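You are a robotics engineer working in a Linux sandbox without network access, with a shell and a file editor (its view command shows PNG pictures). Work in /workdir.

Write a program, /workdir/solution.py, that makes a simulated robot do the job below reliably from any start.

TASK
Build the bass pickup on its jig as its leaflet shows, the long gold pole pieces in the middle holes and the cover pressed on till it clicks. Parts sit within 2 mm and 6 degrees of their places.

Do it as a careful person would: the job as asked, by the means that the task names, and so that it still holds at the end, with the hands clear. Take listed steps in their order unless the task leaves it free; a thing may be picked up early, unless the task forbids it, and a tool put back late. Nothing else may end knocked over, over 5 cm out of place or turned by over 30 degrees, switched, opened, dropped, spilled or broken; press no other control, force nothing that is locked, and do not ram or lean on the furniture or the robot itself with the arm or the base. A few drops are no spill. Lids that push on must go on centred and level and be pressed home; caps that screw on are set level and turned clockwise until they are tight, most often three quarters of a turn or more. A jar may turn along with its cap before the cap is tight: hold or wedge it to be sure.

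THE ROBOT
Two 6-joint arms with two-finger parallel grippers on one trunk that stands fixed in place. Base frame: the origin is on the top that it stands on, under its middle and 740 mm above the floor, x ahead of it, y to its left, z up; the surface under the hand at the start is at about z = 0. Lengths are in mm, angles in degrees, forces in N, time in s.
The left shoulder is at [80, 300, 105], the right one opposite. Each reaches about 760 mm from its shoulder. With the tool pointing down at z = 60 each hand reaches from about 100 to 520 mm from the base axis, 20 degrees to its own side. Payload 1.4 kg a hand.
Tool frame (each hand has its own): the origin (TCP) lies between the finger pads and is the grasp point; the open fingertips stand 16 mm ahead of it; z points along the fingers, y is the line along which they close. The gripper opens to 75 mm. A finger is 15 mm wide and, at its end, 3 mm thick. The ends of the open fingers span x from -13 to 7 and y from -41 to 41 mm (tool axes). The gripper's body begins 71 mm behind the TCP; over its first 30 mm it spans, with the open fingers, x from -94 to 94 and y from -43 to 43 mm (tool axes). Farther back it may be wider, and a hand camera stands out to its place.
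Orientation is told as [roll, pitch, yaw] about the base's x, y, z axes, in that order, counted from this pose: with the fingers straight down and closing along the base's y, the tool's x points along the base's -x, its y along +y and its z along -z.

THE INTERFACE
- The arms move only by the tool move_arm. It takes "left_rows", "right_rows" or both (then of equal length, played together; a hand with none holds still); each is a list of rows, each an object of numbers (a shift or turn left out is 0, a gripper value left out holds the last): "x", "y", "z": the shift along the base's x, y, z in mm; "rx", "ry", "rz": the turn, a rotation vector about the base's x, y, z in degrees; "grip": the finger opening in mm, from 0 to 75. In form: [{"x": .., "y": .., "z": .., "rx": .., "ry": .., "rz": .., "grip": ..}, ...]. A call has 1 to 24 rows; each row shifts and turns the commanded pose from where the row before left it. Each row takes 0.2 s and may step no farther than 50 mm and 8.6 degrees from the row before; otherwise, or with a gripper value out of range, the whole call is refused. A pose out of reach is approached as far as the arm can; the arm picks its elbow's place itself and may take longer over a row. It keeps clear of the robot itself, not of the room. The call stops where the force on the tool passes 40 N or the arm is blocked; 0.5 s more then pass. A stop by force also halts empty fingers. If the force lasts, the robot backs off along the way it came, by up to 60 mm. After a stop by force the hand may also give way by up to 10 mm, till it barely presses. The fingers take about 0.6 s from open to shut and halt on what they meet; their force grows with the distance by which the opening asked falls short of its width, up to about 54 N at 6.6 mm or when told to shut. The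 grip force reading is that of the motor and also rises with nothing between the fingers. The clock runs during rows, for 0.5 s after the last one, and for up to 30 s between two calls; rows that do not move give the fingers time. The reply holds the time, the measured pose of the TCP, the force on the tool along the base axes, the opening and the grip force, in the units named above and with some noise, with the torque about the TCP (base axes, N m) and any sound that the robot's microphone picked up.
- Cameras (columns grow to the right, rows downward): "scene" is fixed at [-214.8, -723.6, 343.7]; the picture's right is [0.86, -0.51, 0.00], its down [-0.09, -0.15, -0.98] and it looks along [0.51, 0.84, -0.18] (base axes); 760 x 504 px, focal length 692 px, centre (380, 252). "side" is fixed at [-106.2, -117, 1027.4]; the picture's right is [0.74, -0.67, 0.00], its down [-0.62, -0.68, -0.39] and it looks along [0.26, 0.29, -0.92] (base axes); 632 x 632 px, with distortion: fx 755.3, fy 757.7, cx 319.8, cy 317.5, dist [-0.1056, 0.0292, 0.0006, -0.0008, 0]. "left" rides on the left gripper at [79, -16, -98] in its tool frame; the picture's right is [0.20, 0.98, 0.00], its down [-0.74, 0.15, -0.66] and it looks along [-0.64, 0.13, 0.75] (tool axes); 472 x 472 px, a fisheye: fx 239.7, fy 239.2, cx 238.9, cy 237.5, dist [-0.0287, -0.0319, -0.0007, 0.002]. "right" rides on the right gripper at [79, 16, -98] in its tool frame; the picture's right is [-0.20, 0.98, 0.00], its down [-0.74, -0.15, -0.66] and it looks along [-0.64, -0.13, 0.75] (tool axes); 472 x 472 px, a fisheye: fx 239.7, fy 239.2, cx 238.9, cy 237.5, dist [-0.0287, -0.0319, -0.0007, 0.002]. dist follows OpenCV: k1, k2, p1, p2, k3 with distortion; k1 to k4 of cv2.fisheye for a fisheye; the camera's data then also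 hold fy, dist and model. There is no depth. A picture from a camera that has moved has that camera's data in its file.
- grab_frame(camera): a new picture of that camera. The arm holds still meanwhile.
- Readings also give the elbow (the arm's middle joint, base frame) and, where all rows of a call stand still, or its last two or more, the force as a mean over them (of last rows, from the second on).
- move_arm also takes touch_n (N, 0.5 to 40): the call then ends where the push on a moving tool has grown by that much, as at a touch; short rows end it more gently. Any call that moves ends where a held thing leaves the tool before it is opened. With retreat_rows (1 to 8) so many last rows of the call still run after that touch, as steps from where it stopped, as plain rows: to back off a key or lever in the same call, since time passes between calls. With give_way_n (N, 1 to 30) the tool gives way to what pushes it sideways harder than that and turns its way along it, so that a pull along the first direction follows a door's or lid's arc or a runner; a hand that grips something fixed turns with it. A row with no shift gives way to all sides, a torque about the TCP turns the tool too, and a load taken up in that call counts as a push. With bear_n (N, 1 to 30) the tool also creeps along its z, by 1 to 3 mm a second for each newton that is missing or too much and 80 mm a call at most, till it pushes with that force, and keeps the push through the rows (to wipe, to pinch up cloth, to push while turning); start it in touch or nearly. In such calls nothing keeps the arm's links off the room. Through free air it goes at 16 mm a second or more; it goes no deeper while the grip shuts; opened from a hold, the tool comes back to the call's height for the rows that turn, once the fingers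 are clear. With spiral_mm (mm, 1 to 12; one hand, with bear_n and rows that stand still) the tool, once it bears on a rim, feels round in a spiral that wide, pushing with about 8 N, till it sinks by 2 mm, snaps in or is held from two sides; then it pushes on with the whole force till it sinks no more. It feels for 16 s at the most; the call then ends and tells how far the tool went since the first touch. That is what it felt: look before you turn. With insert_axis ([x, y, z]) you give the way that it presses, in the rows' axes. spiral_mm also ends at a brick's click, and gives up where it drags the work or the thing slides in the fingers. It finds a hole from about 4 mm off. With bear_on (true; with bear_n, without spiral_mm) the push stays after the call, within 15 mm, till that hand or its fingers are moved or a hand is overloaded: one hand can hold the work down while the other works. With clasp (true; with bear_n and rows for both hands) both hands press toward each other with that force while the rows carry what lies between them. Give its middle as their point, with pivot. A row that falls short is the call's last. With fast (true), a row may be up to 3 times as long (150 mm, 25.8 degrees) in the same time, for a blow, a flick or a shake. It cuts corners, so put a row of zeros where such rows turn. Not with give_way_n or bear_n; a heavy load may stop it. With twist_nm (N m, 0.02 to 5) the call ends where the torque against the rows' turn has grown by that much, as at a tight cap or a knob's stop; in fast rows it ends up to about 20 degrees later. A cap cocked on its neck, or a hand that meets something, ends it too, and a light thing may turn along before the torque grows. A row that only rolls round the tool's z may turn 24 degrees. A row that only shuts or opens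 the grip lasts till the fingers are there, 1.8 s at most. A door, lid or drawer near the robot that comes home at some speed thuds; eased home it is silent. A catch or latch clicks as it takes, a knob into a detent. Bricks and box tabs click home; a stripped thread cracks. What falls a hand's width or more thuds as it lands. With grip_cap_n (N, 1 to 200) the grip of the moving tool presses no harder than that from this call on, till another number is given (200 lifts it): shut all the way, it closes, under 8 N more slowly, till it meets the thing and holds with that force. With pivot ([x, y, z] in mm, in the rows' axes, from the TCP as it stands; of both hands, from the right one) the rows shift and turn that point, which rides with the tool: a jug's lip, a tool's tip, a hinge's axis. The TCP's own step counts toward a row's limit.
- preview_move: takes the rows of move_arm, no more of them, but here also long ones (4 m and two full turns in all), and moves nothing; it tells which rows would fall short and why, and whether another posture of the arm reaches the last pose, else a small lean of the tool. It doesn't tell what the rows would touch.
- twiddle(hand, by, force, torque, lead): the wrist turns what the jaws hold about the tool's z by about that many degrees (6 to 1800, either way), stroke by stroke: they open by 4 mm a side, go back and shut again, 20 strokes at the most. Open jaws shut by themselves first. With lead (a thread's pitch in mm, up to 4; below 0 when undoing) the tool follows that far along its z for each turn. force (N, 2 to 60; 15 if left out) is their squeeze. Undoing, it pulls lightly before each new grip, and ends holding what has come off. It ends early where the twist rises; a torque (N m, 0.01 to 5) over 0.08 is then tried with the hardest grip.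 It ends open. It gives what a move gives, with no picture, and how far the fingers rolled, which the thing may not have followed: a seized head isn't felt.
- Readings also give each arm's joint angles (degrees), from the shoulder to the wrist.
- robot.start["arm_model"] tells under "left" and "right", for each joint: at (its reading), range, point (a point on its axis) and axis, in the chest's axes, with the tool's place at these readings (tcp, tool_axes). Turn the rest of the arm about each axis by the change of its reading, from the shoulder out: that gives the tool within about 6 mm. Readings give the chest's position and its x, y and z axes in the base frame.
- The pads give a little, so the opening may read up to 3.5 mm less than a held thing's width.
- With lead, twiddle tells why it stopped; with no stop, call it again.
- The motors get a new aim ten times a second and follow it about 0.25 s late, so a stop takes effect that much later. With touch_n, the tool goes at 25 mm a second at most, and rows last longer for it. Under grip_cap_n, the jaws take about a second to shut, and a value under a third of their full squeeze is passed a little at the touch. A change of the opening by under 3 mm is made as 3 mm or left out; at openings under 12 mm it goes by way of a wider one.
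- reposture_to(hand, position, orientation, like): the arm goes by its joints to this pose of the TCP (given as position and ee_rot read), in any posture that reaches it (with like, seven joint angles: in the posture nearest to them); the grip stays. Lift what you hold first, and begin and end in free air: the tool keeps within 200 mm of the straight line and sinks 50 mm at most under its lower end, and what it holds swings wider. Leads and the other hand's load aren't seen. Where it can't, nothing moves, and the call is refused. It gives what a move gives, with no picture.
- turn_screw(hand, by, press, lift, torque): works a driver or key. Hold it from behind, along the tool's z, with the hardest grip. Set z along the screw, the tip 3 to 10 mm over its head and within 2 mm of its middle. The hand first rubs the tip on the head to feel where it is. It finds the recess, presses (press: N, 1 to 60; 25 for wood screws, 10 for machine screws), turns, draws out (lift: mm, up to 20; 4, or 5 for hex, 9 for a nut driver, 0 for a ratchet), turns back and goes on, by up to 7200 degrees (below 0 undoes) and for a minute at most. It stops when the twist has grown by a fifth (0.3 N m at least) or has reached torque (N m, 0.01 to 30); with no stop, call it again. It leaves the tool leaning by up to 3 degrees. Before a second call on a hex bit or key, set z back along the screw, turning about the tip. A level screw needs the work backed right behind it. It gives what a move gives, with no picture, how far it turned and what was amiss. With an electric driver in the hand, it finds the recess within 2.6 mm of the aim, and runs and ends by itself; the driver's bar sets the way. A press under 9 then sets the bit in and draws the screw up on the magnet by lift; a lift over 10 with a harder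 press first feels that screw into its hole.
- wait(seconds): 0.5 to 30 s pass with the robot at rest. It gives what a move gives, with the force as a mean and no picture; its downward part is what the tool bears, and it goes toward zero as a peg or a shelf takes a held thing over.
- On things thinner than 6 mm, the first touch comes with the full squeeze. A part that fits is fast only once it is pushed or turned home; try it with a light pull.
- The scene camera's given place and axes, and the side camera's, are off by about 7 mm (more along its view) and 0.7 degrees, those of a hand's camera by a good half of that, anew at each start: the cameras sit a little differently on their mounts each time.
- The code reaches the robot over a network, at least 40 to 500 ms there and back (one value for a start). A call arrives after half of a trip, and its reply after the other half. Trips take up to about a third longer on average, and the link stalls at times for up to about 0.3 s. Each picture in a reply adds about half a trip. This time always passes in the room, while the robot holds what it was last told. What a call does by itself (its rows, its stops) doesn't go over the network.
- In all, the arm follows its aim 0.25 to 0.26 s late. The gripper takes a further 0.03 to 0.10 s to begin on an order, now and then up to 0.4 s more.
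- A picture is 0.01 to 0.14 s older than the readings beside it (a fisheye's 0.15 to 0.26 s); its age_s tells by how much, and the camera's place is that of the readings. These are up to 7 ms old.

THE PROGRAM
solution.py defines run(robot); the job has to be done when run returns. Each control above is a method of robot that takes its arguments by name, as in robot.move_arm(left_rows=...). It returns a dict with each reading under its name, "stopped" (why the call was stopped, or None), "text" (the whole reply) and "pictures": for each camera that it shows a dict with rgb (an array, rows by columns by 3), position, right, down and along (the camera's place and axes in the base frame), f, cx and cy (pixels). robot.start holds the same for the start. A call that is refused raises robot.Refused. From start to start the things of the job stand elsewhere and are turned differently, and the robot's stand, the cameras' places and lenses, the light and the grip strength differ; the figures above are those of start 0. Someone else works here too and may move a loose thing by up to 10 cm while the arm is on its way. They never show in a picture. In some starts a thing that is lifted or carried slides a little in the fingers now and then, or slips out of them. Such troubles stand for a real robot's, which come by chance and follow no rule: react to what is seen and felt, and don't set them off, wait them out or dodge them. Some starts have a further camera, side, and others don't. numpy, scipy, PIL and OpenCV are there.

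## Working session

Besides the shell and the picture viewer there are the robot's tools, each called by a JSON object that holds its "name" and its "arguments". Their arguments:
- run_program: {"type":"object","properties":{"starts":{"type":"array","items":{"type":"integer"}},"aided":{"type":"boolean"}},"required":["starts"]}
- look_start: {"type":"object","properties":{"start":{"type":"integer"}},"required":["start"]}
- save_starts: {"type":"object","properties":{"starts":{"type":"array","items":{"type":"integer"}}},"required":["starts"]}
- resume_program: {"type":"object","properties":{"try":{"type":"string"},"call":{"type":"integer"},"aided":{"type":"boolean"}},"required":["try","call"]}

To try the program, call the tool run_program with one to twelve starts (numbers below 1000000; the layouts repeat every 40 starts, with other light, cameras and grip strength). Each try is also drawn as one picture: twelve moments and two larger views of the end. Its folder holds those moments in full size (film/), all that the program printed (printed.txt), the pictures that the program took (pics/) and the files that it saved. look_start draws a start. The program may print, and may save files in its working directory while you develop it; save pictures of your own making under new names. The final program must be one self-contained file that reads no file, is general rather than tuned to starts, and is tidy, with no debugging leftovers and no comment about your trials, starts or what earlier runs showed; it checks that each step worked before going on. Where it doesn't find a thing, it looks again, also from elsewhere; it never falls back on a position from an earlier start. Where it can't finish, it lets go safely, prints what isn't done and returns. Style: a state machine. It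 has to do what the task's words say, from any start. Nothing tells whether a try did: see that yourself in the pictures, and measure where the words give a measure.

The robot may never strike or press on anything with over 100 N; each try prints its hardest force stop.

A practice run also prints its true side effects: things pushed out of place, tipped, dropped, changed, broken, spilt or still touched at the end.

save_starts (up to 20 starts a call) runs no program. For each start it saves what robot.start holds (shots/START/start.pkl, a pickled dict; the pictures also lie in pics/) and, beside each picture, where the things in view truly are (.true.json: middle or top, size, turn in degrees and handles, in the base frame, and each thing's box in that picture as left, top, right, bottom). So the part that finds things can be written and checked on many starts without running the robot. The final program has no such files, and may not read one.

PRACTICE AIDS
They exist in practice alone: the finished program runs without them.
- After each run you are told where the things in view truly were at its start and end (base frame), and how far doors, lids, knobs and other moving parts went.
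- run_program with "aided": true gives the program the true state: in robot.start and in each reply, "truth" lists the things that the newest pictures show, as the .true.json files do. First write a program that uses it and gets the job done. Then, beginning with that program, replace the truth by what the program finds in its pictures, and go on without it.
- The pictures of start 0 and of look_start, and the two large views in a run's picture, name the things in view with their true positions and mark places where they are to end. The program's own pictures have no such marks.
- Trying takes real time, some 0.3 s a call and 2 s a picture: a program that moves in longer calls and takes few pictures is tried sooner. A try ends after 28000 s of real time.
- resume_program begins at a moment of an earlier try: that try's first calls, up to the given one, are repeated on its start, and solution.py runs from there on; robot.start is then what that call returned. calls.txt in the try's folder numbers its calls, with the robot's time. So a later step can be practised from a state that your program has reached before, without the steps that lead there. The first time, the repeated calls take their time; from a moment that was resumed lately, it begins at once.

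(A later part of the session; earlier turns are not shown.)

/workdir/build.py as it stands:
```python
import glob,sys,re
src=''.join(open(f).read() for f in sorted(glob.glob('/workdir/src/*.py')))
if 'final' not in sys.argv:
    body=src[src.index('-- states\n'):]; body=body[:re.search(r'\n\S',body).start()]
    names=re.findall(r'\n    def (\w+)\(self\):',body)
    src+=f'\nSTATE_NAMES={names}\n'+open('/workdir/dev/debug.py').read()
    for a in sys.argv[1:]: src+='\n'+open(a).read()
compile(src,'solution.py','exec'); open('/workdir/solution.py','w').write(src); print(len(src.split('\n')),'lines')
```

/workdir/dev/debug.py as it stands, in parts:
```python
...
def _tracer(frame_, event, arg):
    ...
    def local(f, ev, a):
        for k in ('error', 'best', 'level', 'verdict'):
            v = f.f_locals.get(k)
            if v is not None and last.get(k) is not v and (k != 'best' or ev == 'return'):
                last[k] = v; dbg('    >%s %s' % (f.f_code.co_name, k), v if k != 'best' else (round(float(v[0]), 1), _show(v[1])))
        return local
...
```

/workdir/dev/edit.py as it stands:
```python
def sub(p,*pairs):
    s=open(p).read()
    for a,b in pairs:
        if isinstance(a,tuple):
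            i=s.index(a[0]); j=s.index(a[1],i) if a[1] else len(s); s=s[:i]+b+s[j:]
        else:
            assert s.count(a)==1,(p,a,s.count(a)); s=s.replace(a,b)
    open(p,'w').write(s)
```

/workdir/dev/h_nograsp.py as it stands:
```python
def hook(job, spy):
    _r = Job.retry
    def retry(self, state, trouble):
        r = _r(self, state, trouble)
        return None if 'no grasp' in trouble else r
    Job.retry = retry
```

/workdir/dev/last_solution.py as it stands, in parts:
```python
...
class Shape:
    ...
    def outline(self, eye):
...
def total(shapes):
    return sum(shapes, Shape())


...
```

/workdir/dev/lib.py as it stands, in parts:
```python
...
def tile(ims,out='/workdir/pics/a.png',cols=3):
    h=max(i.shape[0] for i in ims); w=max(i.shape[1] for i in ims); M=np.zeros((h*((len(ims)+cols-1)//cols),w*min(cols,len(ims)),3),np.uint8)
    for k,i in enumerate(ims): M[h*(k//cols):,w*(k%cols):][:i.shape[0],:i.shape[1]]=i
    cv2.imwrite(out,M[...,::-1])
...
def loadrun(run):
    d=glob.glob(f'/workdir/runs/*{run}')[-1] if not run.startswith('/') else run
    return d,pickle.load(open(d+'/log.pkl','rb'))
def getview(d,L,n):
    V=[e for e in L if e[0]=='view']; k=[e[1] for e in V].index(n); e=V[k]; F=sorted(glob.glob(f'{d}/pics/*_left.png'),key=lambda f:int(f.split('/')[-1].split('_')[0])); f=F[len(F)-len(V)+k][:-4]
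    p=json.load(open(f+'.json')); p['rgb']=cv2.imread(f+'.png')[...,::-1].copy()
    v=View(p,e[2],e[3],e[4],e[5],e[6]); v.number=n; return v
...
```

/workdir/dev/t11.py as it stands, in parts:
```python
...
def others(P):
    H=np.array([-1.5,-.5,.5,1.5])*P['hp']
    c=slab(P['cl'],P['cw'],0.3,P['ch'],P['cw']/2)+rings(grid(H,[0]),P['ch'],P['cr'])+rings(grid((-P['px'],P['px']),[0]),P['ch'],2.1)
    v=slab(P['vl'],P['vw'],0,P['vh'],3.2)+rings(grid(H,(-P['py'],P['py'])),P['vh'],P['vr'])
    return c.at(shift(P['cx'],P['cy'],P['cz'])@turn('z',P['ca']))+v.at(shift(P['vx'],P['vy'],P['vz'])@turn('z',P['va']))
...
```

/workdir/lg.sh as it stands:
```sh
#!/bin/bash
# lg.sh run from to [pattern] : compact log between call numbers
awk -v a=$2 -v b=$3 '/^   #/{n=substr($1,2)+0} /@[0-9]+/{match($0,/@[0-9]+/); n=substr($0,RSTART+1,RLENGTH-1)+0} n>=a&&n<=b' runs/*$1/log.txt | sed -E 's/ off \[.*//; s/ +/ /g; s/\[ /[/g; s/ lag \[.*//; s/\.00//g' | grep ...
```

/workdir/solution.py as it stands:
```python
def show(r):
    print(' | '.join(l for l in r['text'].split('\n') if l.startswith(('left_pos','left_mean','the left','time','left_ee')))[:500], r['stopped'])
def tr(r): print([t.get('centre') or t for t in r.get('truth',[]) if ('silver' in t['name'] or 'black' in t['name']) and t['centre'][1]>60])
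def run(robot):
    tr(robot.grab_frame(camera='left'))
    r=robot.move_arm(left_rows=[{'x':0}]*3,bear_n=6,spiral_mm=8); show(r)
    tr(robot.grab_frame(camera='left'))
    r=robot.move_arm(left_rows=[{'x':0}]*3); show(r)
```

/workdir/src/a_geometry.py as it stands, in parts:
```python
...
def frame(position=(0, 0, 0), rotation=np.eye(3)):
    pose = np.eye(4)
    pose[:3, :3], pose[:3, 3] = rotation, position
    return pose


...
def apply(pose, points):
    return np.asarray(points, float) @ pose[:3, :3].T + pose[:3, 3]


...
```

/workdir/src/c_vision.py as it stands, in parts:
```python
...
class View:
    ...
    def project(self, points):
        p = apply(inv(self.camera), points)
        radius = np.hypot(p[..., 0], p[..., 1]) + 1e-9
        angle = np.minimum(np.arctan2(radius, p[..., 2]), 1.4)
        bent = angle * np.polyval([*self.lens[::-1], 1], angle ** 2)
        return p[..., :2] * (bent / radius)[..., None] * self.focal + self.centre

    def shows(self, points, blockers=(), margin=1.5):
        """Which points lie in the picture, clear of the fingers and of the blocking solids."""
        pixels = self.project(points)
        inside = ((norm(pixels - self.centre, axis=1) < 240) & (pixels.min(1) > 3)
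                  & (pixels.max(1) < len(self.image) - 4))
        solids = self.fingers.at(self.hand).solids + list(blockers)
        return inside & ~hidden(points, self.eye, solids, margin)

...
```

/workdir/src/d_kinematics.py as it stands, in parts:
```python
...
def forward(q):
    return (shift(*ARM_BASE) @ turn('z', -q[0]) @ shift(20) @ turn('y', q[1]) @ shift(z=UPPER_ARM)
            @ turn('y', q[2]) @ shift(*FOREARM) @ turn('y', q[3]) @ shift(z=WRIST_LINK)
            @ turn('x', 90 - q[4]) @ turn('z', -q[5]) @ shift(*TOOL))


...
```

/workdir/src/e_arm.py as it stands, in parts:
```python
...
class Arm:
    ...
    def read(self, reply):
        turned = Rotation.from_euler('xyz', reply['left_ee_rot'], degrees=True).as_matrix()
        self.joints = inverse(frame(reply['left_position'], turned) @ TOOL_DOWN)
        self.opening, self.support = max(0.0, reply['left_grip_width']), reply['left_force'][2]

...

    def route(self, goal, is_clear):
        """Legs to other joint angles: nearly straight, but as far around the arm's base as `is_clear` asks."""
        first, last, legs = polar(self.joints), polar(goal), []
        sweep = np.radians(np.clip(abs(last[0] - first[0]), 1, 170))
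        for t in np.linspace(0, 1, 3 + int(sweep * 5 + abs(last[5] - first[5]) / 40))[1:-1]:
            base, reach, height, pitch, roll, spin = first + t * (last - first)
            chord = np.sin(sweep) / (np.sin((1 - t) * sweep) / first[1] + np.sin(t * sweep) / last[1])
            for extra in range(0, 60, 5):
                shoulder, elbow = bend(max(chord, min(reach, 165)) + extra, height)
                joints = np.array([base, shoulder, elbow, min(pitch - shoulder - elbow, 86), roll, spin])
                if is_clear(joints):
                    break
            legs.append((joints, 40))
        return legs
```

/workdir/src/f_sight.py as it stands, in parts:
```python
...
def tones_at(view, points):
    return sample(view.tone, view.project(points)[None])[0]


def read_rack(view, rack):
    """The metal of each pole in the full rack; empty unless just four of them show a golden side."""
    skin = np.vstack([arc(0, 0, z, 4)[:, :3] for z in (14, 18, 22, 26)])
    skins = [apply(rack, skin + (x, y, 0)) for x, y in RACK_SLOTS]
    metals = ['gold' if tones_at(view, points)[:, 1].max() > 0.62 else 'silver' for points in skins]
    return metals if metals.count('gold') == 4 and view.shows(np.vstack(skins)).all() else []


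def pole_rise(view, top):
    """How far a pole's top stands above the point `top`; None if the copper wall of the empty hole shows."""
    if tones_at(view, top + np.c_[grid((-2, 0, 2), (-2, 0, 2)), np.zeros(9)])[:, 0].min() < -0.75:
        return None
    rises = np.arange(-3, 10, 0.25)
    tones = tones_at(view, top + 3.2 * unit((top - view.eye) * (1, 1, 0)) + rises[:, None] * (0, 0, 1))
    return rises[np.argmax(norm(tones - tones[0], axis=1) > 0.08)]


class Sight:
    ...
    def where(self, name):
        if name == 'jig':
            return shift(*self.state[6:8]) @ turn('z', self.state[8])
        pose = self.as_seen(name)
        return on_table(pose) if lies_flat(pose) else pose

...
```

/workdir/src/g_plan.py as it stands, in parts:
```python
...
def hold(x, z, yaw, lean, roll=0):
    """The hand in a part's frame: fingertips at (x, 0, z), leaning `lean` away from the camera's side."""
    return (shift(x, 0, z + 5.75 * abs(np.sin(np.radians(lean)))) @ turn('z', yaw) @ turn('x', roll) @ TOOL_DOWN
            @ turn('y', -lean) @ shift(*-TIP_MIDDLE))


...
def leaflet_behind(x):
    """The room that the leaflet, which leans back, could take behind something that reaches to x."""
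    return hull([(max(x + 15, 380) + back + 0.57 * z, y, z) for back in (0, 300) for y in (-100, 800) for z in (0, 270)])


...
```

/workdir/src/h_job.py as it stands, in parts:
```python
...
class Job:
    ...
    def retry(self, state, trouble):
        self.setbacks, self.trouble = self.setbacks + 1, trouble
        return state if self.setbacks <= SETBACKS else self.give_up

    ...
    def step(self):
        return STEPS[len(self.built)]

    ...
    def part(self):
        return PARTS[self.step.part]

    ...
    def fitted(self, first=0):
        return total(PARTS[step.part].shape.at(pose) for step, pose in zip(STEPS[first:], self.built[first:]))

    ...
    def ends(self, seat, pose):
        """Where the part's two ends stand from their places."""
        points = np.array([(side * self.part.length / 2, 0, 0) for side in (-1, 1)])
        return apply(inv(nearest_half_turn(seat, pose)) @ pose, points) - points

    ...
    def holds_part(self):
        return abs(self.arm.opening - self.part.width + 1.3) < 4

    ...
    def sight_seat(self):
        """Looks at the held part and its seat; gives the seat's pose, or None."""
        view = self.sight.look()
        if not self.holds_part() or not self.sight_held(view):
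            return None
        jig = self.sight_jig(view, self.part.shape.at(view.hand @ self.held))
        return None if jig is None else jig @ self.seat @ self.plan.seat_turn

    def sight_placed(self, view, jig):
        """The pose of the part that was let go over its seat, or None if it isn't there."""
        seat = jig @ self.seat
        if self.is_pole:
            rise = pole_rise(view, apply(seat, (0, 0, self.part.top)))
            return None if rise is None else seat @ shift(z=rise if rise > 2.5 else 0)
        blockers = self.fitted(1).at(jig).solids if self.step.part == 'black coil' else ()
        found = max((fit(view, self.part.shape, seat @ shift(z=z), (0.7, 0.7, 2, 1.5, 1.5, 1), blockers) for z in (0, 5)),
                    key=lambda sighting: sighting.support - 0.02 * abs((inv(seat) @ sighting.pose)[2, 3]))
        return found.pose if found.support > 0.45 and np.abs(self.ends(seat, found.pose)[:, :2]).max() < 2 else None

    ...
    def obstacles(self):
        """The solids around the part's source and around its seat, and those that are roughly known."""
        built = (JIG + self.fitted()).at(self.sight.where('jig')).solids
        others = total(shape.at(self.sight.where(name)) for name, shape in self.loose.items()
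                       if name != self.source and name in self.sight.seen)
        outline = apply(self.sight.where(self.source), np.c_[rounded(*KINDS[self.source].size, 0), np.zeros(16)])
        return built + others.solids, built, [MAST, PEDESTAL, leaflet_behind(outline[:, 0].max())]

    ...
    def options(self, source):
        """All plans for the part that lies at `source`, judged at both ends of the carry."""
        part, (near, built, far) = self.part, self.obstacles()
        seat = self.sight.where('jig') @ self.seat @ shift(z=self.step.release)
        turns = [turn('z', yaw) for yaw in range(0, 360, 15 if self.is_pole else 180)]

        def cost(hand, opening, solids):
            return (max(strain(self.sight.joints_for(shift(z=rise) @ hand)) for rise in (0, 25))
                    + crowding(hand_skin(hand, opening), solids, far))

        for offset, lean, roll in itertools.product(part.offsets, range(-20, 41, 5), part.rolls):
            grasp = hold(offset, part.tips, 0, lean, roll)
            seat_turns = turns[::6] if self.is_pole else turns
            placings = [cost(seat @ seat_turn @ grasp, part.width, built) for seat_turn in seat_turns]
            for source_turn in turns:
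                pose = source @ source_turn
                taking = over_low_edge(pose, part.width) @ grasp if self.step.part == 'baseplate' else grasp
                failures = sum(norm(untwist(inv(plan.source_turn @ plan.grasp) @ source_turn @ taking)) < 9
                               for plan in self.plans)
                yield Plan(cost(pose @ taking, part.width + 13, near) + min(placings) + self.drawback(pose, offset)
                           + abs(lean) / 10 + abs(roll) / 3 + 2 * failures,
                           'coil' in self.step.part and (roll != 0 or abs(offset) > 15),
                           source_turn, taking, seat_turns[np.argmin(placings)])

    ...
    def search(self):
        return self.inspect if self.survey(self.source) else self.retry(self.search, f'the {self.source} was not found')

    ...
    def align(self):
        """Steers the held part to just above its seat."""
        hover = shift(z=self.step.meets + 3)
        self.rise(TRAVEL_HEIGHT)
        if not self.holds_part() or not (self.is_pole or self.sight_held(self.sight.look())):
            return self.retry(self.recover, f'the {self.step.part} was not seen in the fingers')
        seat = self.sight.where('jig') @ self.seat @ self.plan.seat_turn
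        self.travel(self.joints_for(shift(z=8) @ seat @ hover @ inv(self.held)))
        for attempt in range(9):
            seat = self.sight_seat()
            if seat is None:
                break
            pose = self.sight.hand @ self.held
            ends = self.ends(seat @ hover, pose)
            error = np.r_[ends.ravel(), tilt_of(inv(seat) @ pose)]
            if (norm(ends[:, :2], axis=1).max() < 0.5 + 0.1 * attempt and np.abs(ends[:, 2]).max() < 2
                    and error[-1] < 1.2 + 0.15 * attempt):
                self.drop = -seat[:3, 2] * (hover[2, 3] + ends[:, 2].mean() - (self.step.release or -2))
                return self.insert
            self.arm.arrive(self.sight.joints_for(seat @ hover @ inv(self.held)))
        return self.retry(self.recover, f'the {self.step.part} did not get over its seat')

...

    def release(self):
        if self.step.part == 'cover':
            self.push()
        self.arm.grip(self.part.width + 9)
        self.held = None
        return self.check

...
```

```bash
cd /workdir && grep -c 'held thing left' runs/*/log.txt | grep -v ':0' | tr '\n' ' '; echo; grep -h 'RETRY' runs/01[5-9]*/log.txt runs/02*/log.txt | cut -c1-60 | sort | uniq -c | sort -rn | head -30; for s in 18 35; do echo == $s; ./lg.sh 023_start$s 0 999 'STATE (inspect|search|approach) 3|RETRY 3|detect.*rack' | awk '/STATE search 3/{p=1} p' | head -16; done
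```

```text
runs/015_start1/log.txt:2 runs/022_start57/log.txt:4 runs/022_start70/log.txt:2 runs/023_start20/log.txt:2 runs/023_start31/log.txt:2 
     20 RETRY 1 no grasp on the cream coil was in reach
     16 RETRY 5 the silver pole did not go in
     14 RETRY 2 the black coil did not go in
     11 RETRY 3 the rack was not where it had been seen
     11 RETRY 0 the fingers did not get over the baseplate
     10 RETRY 2 the fingers did not get over the black coil
     10 RETRY 1 the cream coil was not found
      9 RETRY 3 the silver pole did not go in
      8 RETRY 2 the black coil was not seen in the fingers
      5 RETRY 9 the gold pole did not go in
      5 RETRY 7 the gold pole did not go in
      4 RETRY 6 the silver pole did not go in
      4 RETRY 4 the silver pole did not go in
      4 RETRY 3 the gold poles were not told from the silver ones
      3 RETRY 10 the gold pole did not go in
      3 RETRY 1 the fingers did not get over the cream coil
      3 RETRY 0 the arm was stopped (stopped in row 6 (left hand): t
      2 RETRY 8 the gold pole did not go in
      2 RETRY 5 the silver pole was not seen on its seat
      2 RETRY 4 the silver pole was not seen on its seat
      2 RETRY 11 the cover did not go down
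      2 RETRY 1 the cream coil was not where it had been seen
      2 RETRY 0 the arm was stopped (stopped in row 7 (left hand): t
      1 RETRY 2 the black coil was not where it had been seen
      1 RETRY 2 the black coil did not go down
      1 RETRY 2 the arm was stopped (stopped in row 24 (left hand): 
      1 RETRY 11 the fingers did not get over the cover
      1 RETRY 0 the fingers missed the baseplate
      1 RETRY 0 the baseplate was not where it had been seen
      1 RETRY 0 the arm was stopped (stopped in row 9 (left hand): t
== 18
STATE search 3
STATE inspect 3
 detect@349 rack [220.41 -68.59 1.11 0.27 -0.02 147.49] sup 1 col 0.99 seen 1 d216
 detect@352 rack [219.27 -70.11 0.37 0.87 -0.25 147.52] sup 0.97 col 0.95 seen 0.97 d215
 detect@355 rack [222.26 -68.51 0.51 -0.07 0.42 147.60] sup 0.99 col 0.96 seen 0.97 d215
RETRY 3 the gold poles were not told from the silver ones
STATE inspect 3
 detect@358 rack [220.40 -68.02 0.10 0.55 0.07 147.46] sup 0.98 col 0.98 seen 1 d219
 detect@361 rack [219.21 -70.11 -0.01 0.97 -0.22 147.47] sup 0.98 col 0.96 seen 0.98 d217
 detect@364 rack [222.62 -68.42 0.52 -0.05 0.43 147.57] sup 1 col 0.96 seen 0.97 d214
RETRY 3 the gold poles were not told from the silver ones
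STATE inspect 3
 detect@367 rack [220.15 -68.13 -0.35 0.55 0.08 147.51] sup 0.99 col 0.95 seen 1 d217
 detect@370 rack [219.49 -69.72 -0.18 0.59 -0.18 147.52] sup 1 col 0.96 seen 0.98 d219
STATE approach 3
== 35
STATE search 3
STATE inspect 3
 detect@105 rack [240.11 -27.67 -0.45 1.85 0.43 164] sup 0.98 col 0.96 seen 1 d216
 detect@108 rack [240.38 -28.65 0.11 0.96 0.05 163.79] sup 0.90 col 0.96 seen 0.97 d215
 detect@111 rack [242.86 -25.95 0.81 -0.15 0.06 163.81] sup 1 col 1 seen 0.97 d214
RETRY 3 the gold poles were not told from the silver ones
STATE inspect 3
 detect@114 rack [240.37 -27.60 -1.73 2.30 0.44 163.88] sup 0.93 col 0.96 seen 1 d218
 detect@117 rack [240.38 -28.67 -0.10 0.71 0.08 163.74] sup 0.89 col 0.95 seen 0.97 d217
 detect@120 rack [242.40 -25.52 0.81 -0.19 0.06 163.84] sup 1 col 1 seen 0.97 d214
RETRY 3 the gold poles were not told from the silver ones
STATE inspect 3
 detect@123 rack [239.98 -26.84 -1.62 1.97 0.43 163.91] sup 0.97 col 0.96 seen 1 d216
STATE approach 3
```

```bash
cd /workdir && cat > dev/t44.py <<'E'
exec(open('/workdir/dev/lib.py').read())
import re
ims=[]
skin = np.vstack([arc(0, 0, z, 4)[:, :3] for z in (14, 18, 22, 26)])
for run,ns in (('023_start18',(349,352,355)),('023_start35',(105,108,111))):
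    d,L=loadrun(run); log=open(d+'/log.txt').read()
    for n in ns:
        v=getview(d,L,n); p=np.array(re.findall(r'-?\d+\.\d+',re.search(r'detect@%d rack \[(.*?)\]'%n,log).group(1)),float)
        rack=frame(p[:3],Rotation.from_euler('xyz',p[3:],degrees=True).as_matrix())
        print(run,n,np.array([tones_at(v,apply(rack,skin+(x,y,0)))[:,1].max() for x,y in RACK_SLOTS]),v.shows(np.vstack([apply(rack,skin+(x,y,0)) for x,y in RACK_SLOTS])).all())
        c=v.project(rack[:3,3]).astype(int); ims.append(cv2.resize(v.image[max(0,c[1]-100):c[1]+100,c[0]-100:c[0]+100].astype(np.uint8),None,fx=3,fy=3,interpolation=cv2.INTER_CUBIC))
tile(ims)
E
python dev/t44.py
```

```text
023_start18 349 [ 1.45  1.41  0.34  0.29  0.26  0.29  0.51  0.95] True
023_start18 352 [ 1.54  1.54  0.33  0.33  0.34  0.26  1.36  0.88] False
023_start18 355 [ 1.37  1.60  0.30  0.48  0.35  0.46  1.47  1.53] False
023_start35 105 [ 1.58  1.52  0.33  0.31  0.28  0.30  0.61  1.05] True
023_start35 108 [ 1.56  1.59  0.42  0.36  0.35  0.28  1.16  0.68] False
023_start35 111 [ 1.24  1.67  0.35  0.31  0.37  0.39  1.62  1.73] False
```

View /workdir/pics/a.png

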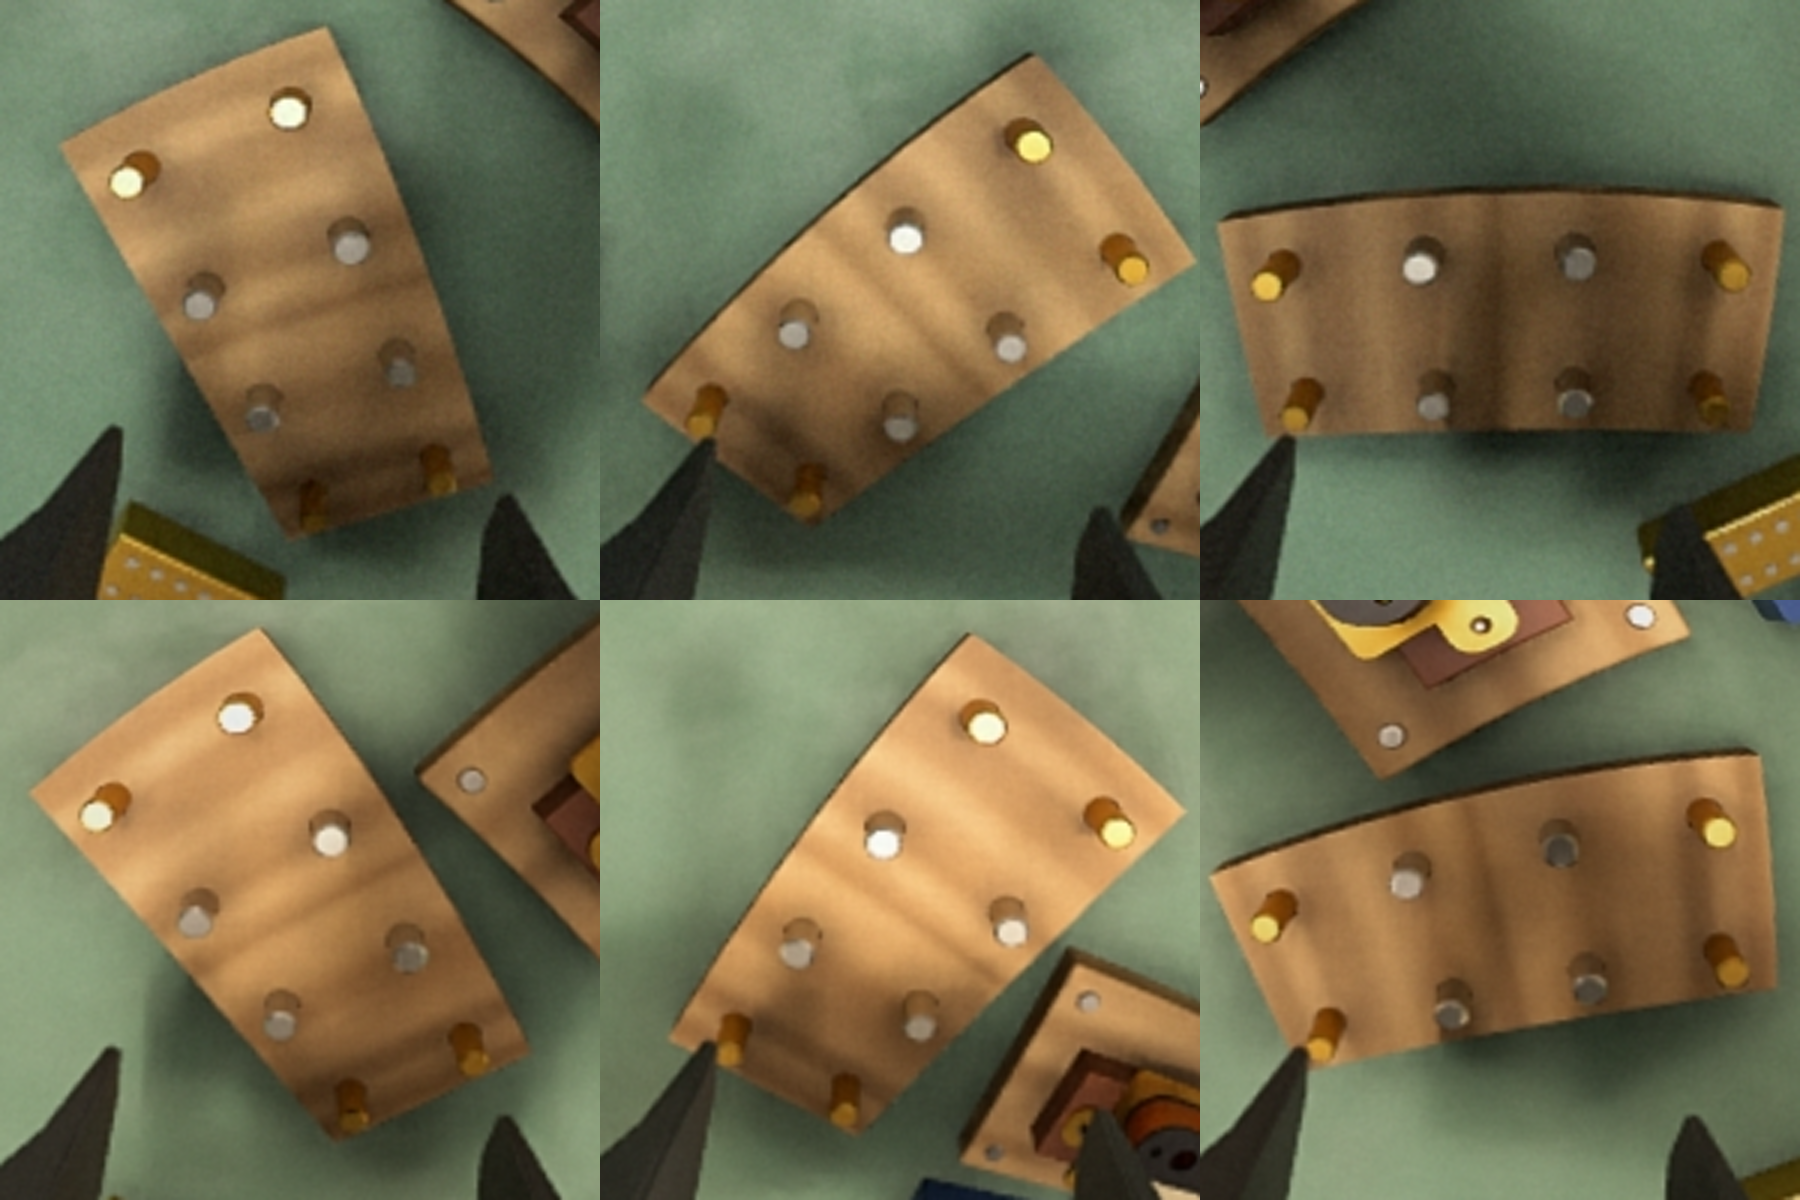

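```bash
cd /workdir && cat > /tmp/e.py <<'E'
exec(open('dev/edit.py').read())
sub('src/f_sight.py',(("    metals = ['gold' if tones_at","\n\ndef pole_rise"),'''    golden = [(view.shows(points) & (tones_at(view, points)[:, 1] > 0.62)).any() for points in skins]
    return ['gold' if is_gold else 'silver' for is_gold in golden] if sum(golden) == 4 else []
'''))
sub('src/e_arm.py',("    def route(self",'''    def seek(self, way):
        """Bears along a way in the tool's axes and feels around till the held thing sinks into a hole."""
        axis = forward(self.joints)[:3, :3] @ way
        self.read(self.robot.move_arm(left_rows=[{'x': 0}] * 3, bear_n=6, spiral_mm=8, insert_axis=axis.tolist()))
        self.command, self.arrivals = self.joints, 0

    def route(self'''))
sub('src/h_job.py',(("        seat = self.sight_seat()\n        if seat is not None:\n            error","    def release"),'''        if self.is_engaged():
            return self.release
        return self.retry(self.seek if self.is_pole and self.setbacks else self.recover,
                          f'the {self.step.part} did not go in')

    def seek(self):
        """Lets a pole that keeps landing on the rim feel its way into the hole."""
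        if self.holds_part():
            self.arm.seek(-self.held[:3, 2])
        return self.release if self.is_engaged() else self.recover

'''),
("    def sight_placed(self",'''    def is_engaged(self):
        """Whether a picture shows the held part so far down that its seat guides it."""
        seat = self.sight_seat()
        if seat is None:
            return False
        error = self.ends(seat, self.sight.hand @ self.held)
        return error[:, 2].max() < self.step.engaged and np.abs(error[:, :2]).max() < 3

    def sight_placed(self'''))
E
python /tmp/e.py; sed -i "s/dbg('    >%s %s' % (f.f_code.co_name, k), v if k != 'best'/dbg('    >%s %s' % (f.f_code.co_name.replace('is_engaged','insert'), k), np.ravel(v) if k != 'best'/" dev/debug.py
./lg.sh 023_start18 35 345 'STATE|RETRY|plan|error' | head -50; echo; ./lg.sh 023_start23 60 160 'STATE|RETRY|plan|error' | awk '/STATE search 2/{p=1} /STATE search 3/{p=0} p'
```

```text
STATE check 0
 >check error [0.40 -0.39 0.19 0.40 0.41 0.17]
STATE search 1
STATE inspect 1
STATE approach 1
 >plan after 253 ('cost 11.8', True, array([30, 0, 10]), array([0, 20, 0]))
 >approach error [-0.61 -1.65 10.26 0.07 0.49 0.09]
 >approach error [0.21 -0.45 0.40 -0.18 0.32 0.24]
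STATE take 1
STATE relocate 1
STATE align 1
 >align error [2.13 2.33 7.25 2.12 2.18 8.47 1.04]
 >align error [0.58 -0.69 -0.98 0.58 -0.11 -1.31 0.34]
 >align error [0.20 0.32 0.79 0.20 0.28 0.88 0.09]
STATE insert 1
 >insert error [-0.13 -0.42 0.24 -0.13 -0.26 0.30]
STATE release 1
STATE check 1
 >check error [0.22 0.31 0.33 0.22 0.10 0.26]
STATE search 2
STATE inspect 2
STATE approach 2
 >plan after 1 ('cost 10.6', True, array([0, 0, 10]), array([16, -0, -0]))
 >approach error [-0.76 -2.26 11.93 0.54 0.03 -0.22]
 >approach error [-0.23 -0.33 -0.66 -0.13 0.07 0.09]
STATE take 2
STATE relocate 2
STATE align 2
 >align error [-1.57 0.35 7.54 -1.59 0.19 5.95 1.16]
 >align error [0.09 -1.16 -0.30 0.09 -0.88 0.09 0.45]
 >align error [0.02 -0.32 1.28 0.02 0.08 0.84 0.39]
STATE insert 2
 >insert error [-0.40 -0.48 5.83 -0.40 -0.18 5.25]
STATE release 2
STATE check 2

STATE search 2
STATE inspect 2
STATE approach 2
 >plan after 1 ('cost 11.5', True, array([0, 0, 10]), array([-16, -0, 0]))
 >approach error [-0.79 3.37 8.43 -0.62 0.77 -0.06]
 >approach error [0.23 0.41 0.59 -0.06 0.28 -0.12]
STATE take 2
STATE relocate 2
STATE set_down 2
STATE inspect 2
STATE approach 2
 >plan after 1 ('cost 12.2', True, array([0, 0, 10]), array([16, -0, -0]))
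 >approach error [-1.51 -0.57 9.26 -0.97 0.61 -0.24]
 >approach error [-0.29 -1.09 0.11 -0.10 0.27 0]
STATE take 2
STATE relocate 2
STATE set_down 2
STATE inspect 2
STATE approach 2
 >plan after 1 ('cost 8.1', True, array([0, 0, 10]), array([-16, -0, 0]))
 >approach error [-1.50 3.59 10.74 -0.48 0.15 0.20]
 >approach error [0.80 -0.90 0.30 0.14 -0.01 0.06]
STATE take 2
STATE align 2
 >align error [1.68 0.79 9.94 1.66 1.08 11.54 1.36]
 >align error [0.02 0.87 -0.23 0.02 0.62 -0.35 0.36]
 >align error [-0.10 -0.39 0.57 -0.10 -0.62 0.22 0.42]
STATE insert 2
 >insert error [-0.27 0.56 13.23 -0.27 0.32 12.80]
RETRY 2 the black coil did not go in
STATE recover 2
STATE align 2
 >align error [0.83 -0.21 9.17 0.83 0.23 9.14 0.24]
 >align error [-1.55 1.48 -1.44 -1.56 1.05 -0.58 0.78]
 >align error [0.78 -0.21 0.85 0.77 -0.03 0.37 0.46]
 >align error [1.03 -0.06 -0.05 1.03 0.10 -0.37 0.57]
 >align error [-0.72 -0.76 -0.54 -0.72 -0.84 -0.73 0.15]
 >align error [0.32 0.84 1.38 0.32 0.59 1.55 0.13]
STATE insert 2
```

```bash
cd /workdir && for d in runs/023_*; do echo -n "${d##*start}: "; awk '/^STATE approach/{k=$3} />plan/{if(k<3) printf "%s%s ", k, $0}' $d/log.txt | sed -E 's/ +>plan after/ n/g; s/array//g; s/\.00//g; s/ +/ /g; s/cost //g; s/, /,/g' ; echo; done
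cat > /tmp/e.py <<'E'
exec(open('dev/edit.py').read())
sub('src/h_job.py',(("        built = (JIG + self.fitted()).at(","        others = total("),'''        jig = self.sight.where('jig')
        built = (JIG + self.fitted()).at(jig).solids
'''),
("        return built + others.solids, built, [MAST, PEDESTAL, leaflet_behind(outline[:, 0].max())]",
"""        return (built + others.solids, built if self.is_pole else JIG.at(jig).solids,
                [MAST, PEDESTAL, leaflet_behind(outline[:, 0].max())])"""),
("            grasp = hold(offset, part.tips, 0, lean, roll)\n","""            grasp = hold(offset, part.tips, 0, lean, roll)
            awkward = 'coil' in self.step.part and (roll != 0 or abs(offset) > 15)
"""),
("""abs(roll) / 3 + 2 * failures,
                           'coil' in self.step.part and (roll != 0 or abs(offset) > 15),
                           source_turn,""","""abs(roll) / 3 + 3 * awkward + 2 * failures,
                           awkward, source_turn,"""))
E
python /tmp/e.py
```

```text
1: 0 n 1 ('3.0',False,([ 0,2,-4]),([-3,15,-1])) 1 n 1 ('5.8',False,([ 0,0,8]),([ 0,-0,0])) 2 n 1 ('8.4',True,([ 0,0,10]),([16,-0,-0])) 
12: 0 n 1 ('1.6',False,([ 0,0,-4]),([ 0,-5,0])) 1 n 1 ('5.8',False,([ 0,0,9]),([ 0,-5,0])) 2 n 1 ('8.4',True,([ 0,0,10]),([16,-0,-0])) 
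13: 0 n 1 ('1.9',False,([ 0,0,-4]),([ 0,-0,0])) 1 n 1 ('4.6',False,([ 0,0,8]),([ 0,-0,0])) 2 n 1 ('11.3',True,([ 0,0,10]),([16,-0,-0])) 
15: 0 n 1 ('5.0',False,([-8,-1,-6]),([ 2,-0,-0])) 1 n 1 ('3.6',False,([ 0,0,9]),([ 0,-5,0])) 1 n 1 ('2.3',False,([-10,0,8]),([ 0,-0,0])) 2 n 1 ('11.7',True,([ 0,0,10]),([ 16,10,3])) 2 n 1 ('7.7',True,([ 0,0,10]),([16,-0,-0])) 
16: 0 n 1 ('3.1',False,([ 0,0,-3]),([ 0,20,0])) 1 n 1 ('6.1',False,([ 0,0,9]),([ 0,-5,0])) 1 n 1 ('7.0',False,([ 0,0,10]),([ 0,-15,0])) 2 n 1 ('7.7',True,([ 0,0,10]),([16,-0,-0])) 
18: 0 n 1 ('1.3',False,([ 0,-0,-5]),([ 0,-0,-0])) 1 n 253 ('11.8',True,([ 30,0,10]),([ 0,20,0])) 2 n 1 ('10.6',True,([ 0,0,10]),([16,-0,-0])) 
20: 0 n 1 ('1.1',False,([ 0,-0,-5]),([ 0,-0,-0])) 0 n 1 ('2.0',False,([ 0,0,-4]),([ -0,-10,0])) 1 n 1 ('1.1',False,([ 0,0,8]),([ 0,-0,0])) 2 n 1 ('12.0',True,([ 0,0,10]),([16,-0,-0])) 
23: 0 n 1 ('5.2',False,([ 0,-1,-5]),([ 1,-0,-0])) 1 n 1 ('1.3',False,([ 0,0,8]),([ 0,-0,0])) 1 n 1 ('6.4',False,([ 0,0,9]),([ 0,-10,0])) 2 n 1 ('11.5',True,([ 0,0,10]),([-16,-0,0])) 2 n 1 ('12.2',True,([ 0,0,10]),([16,-0,-0])) 2 n 1 ('8.1',True,([ 0,0,10]),([-16,-0,0])) 
25: 0 n 1 ('1.5',False,([ 0,0,-4]),([ 0,-0,0])) 1 n 1 ('3.0',False,([ 0,0,8]),([ 0,-0,0])) 2 n 1 ('14.7',True,([ 0,0,11]),([ 17,19,6])) 2 n 1 ('8.2',True,([ 0,0,10]),([16,-0,-0])) 
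27: 0 n 1 ('4.5',False,([16,0,-4]),([ 0,-0,0])) 1 n 1 ('0.9',False,([ 0,0,8]),([ 0,-0,0])) 2 n 1 ('10.9',True,([ 0,0,10]),([16,-0,-0])) 
31: 0 n 1 ('1.2',False,([ 0,-0,-5]),([ 1,0,-0])) 0 n 1 ('1.2',False,([ 0,-0,-5]),([ 1,-0,-0])) 1 n 1 ('1.5',False,([ 0,0,9]),([ 0,-5,0])) 2 n 1 ('10.1',True,([ 0,0,10]),([16,-0,-0])) 
35: 0 n 1 ('4.7',False,([-24,0,-4]),([ 0,-0,0])) 1 n 1 ('11.2',True,([ 0,0,9]),([-8,-5,1])) 2 n 1 ('9.2',True,([ 0,0,11]),([ 17,14,4])) 
```

```bash
cd /workdir && python build.py dev/h_nograsp.py
```

```text
1527 lines
```

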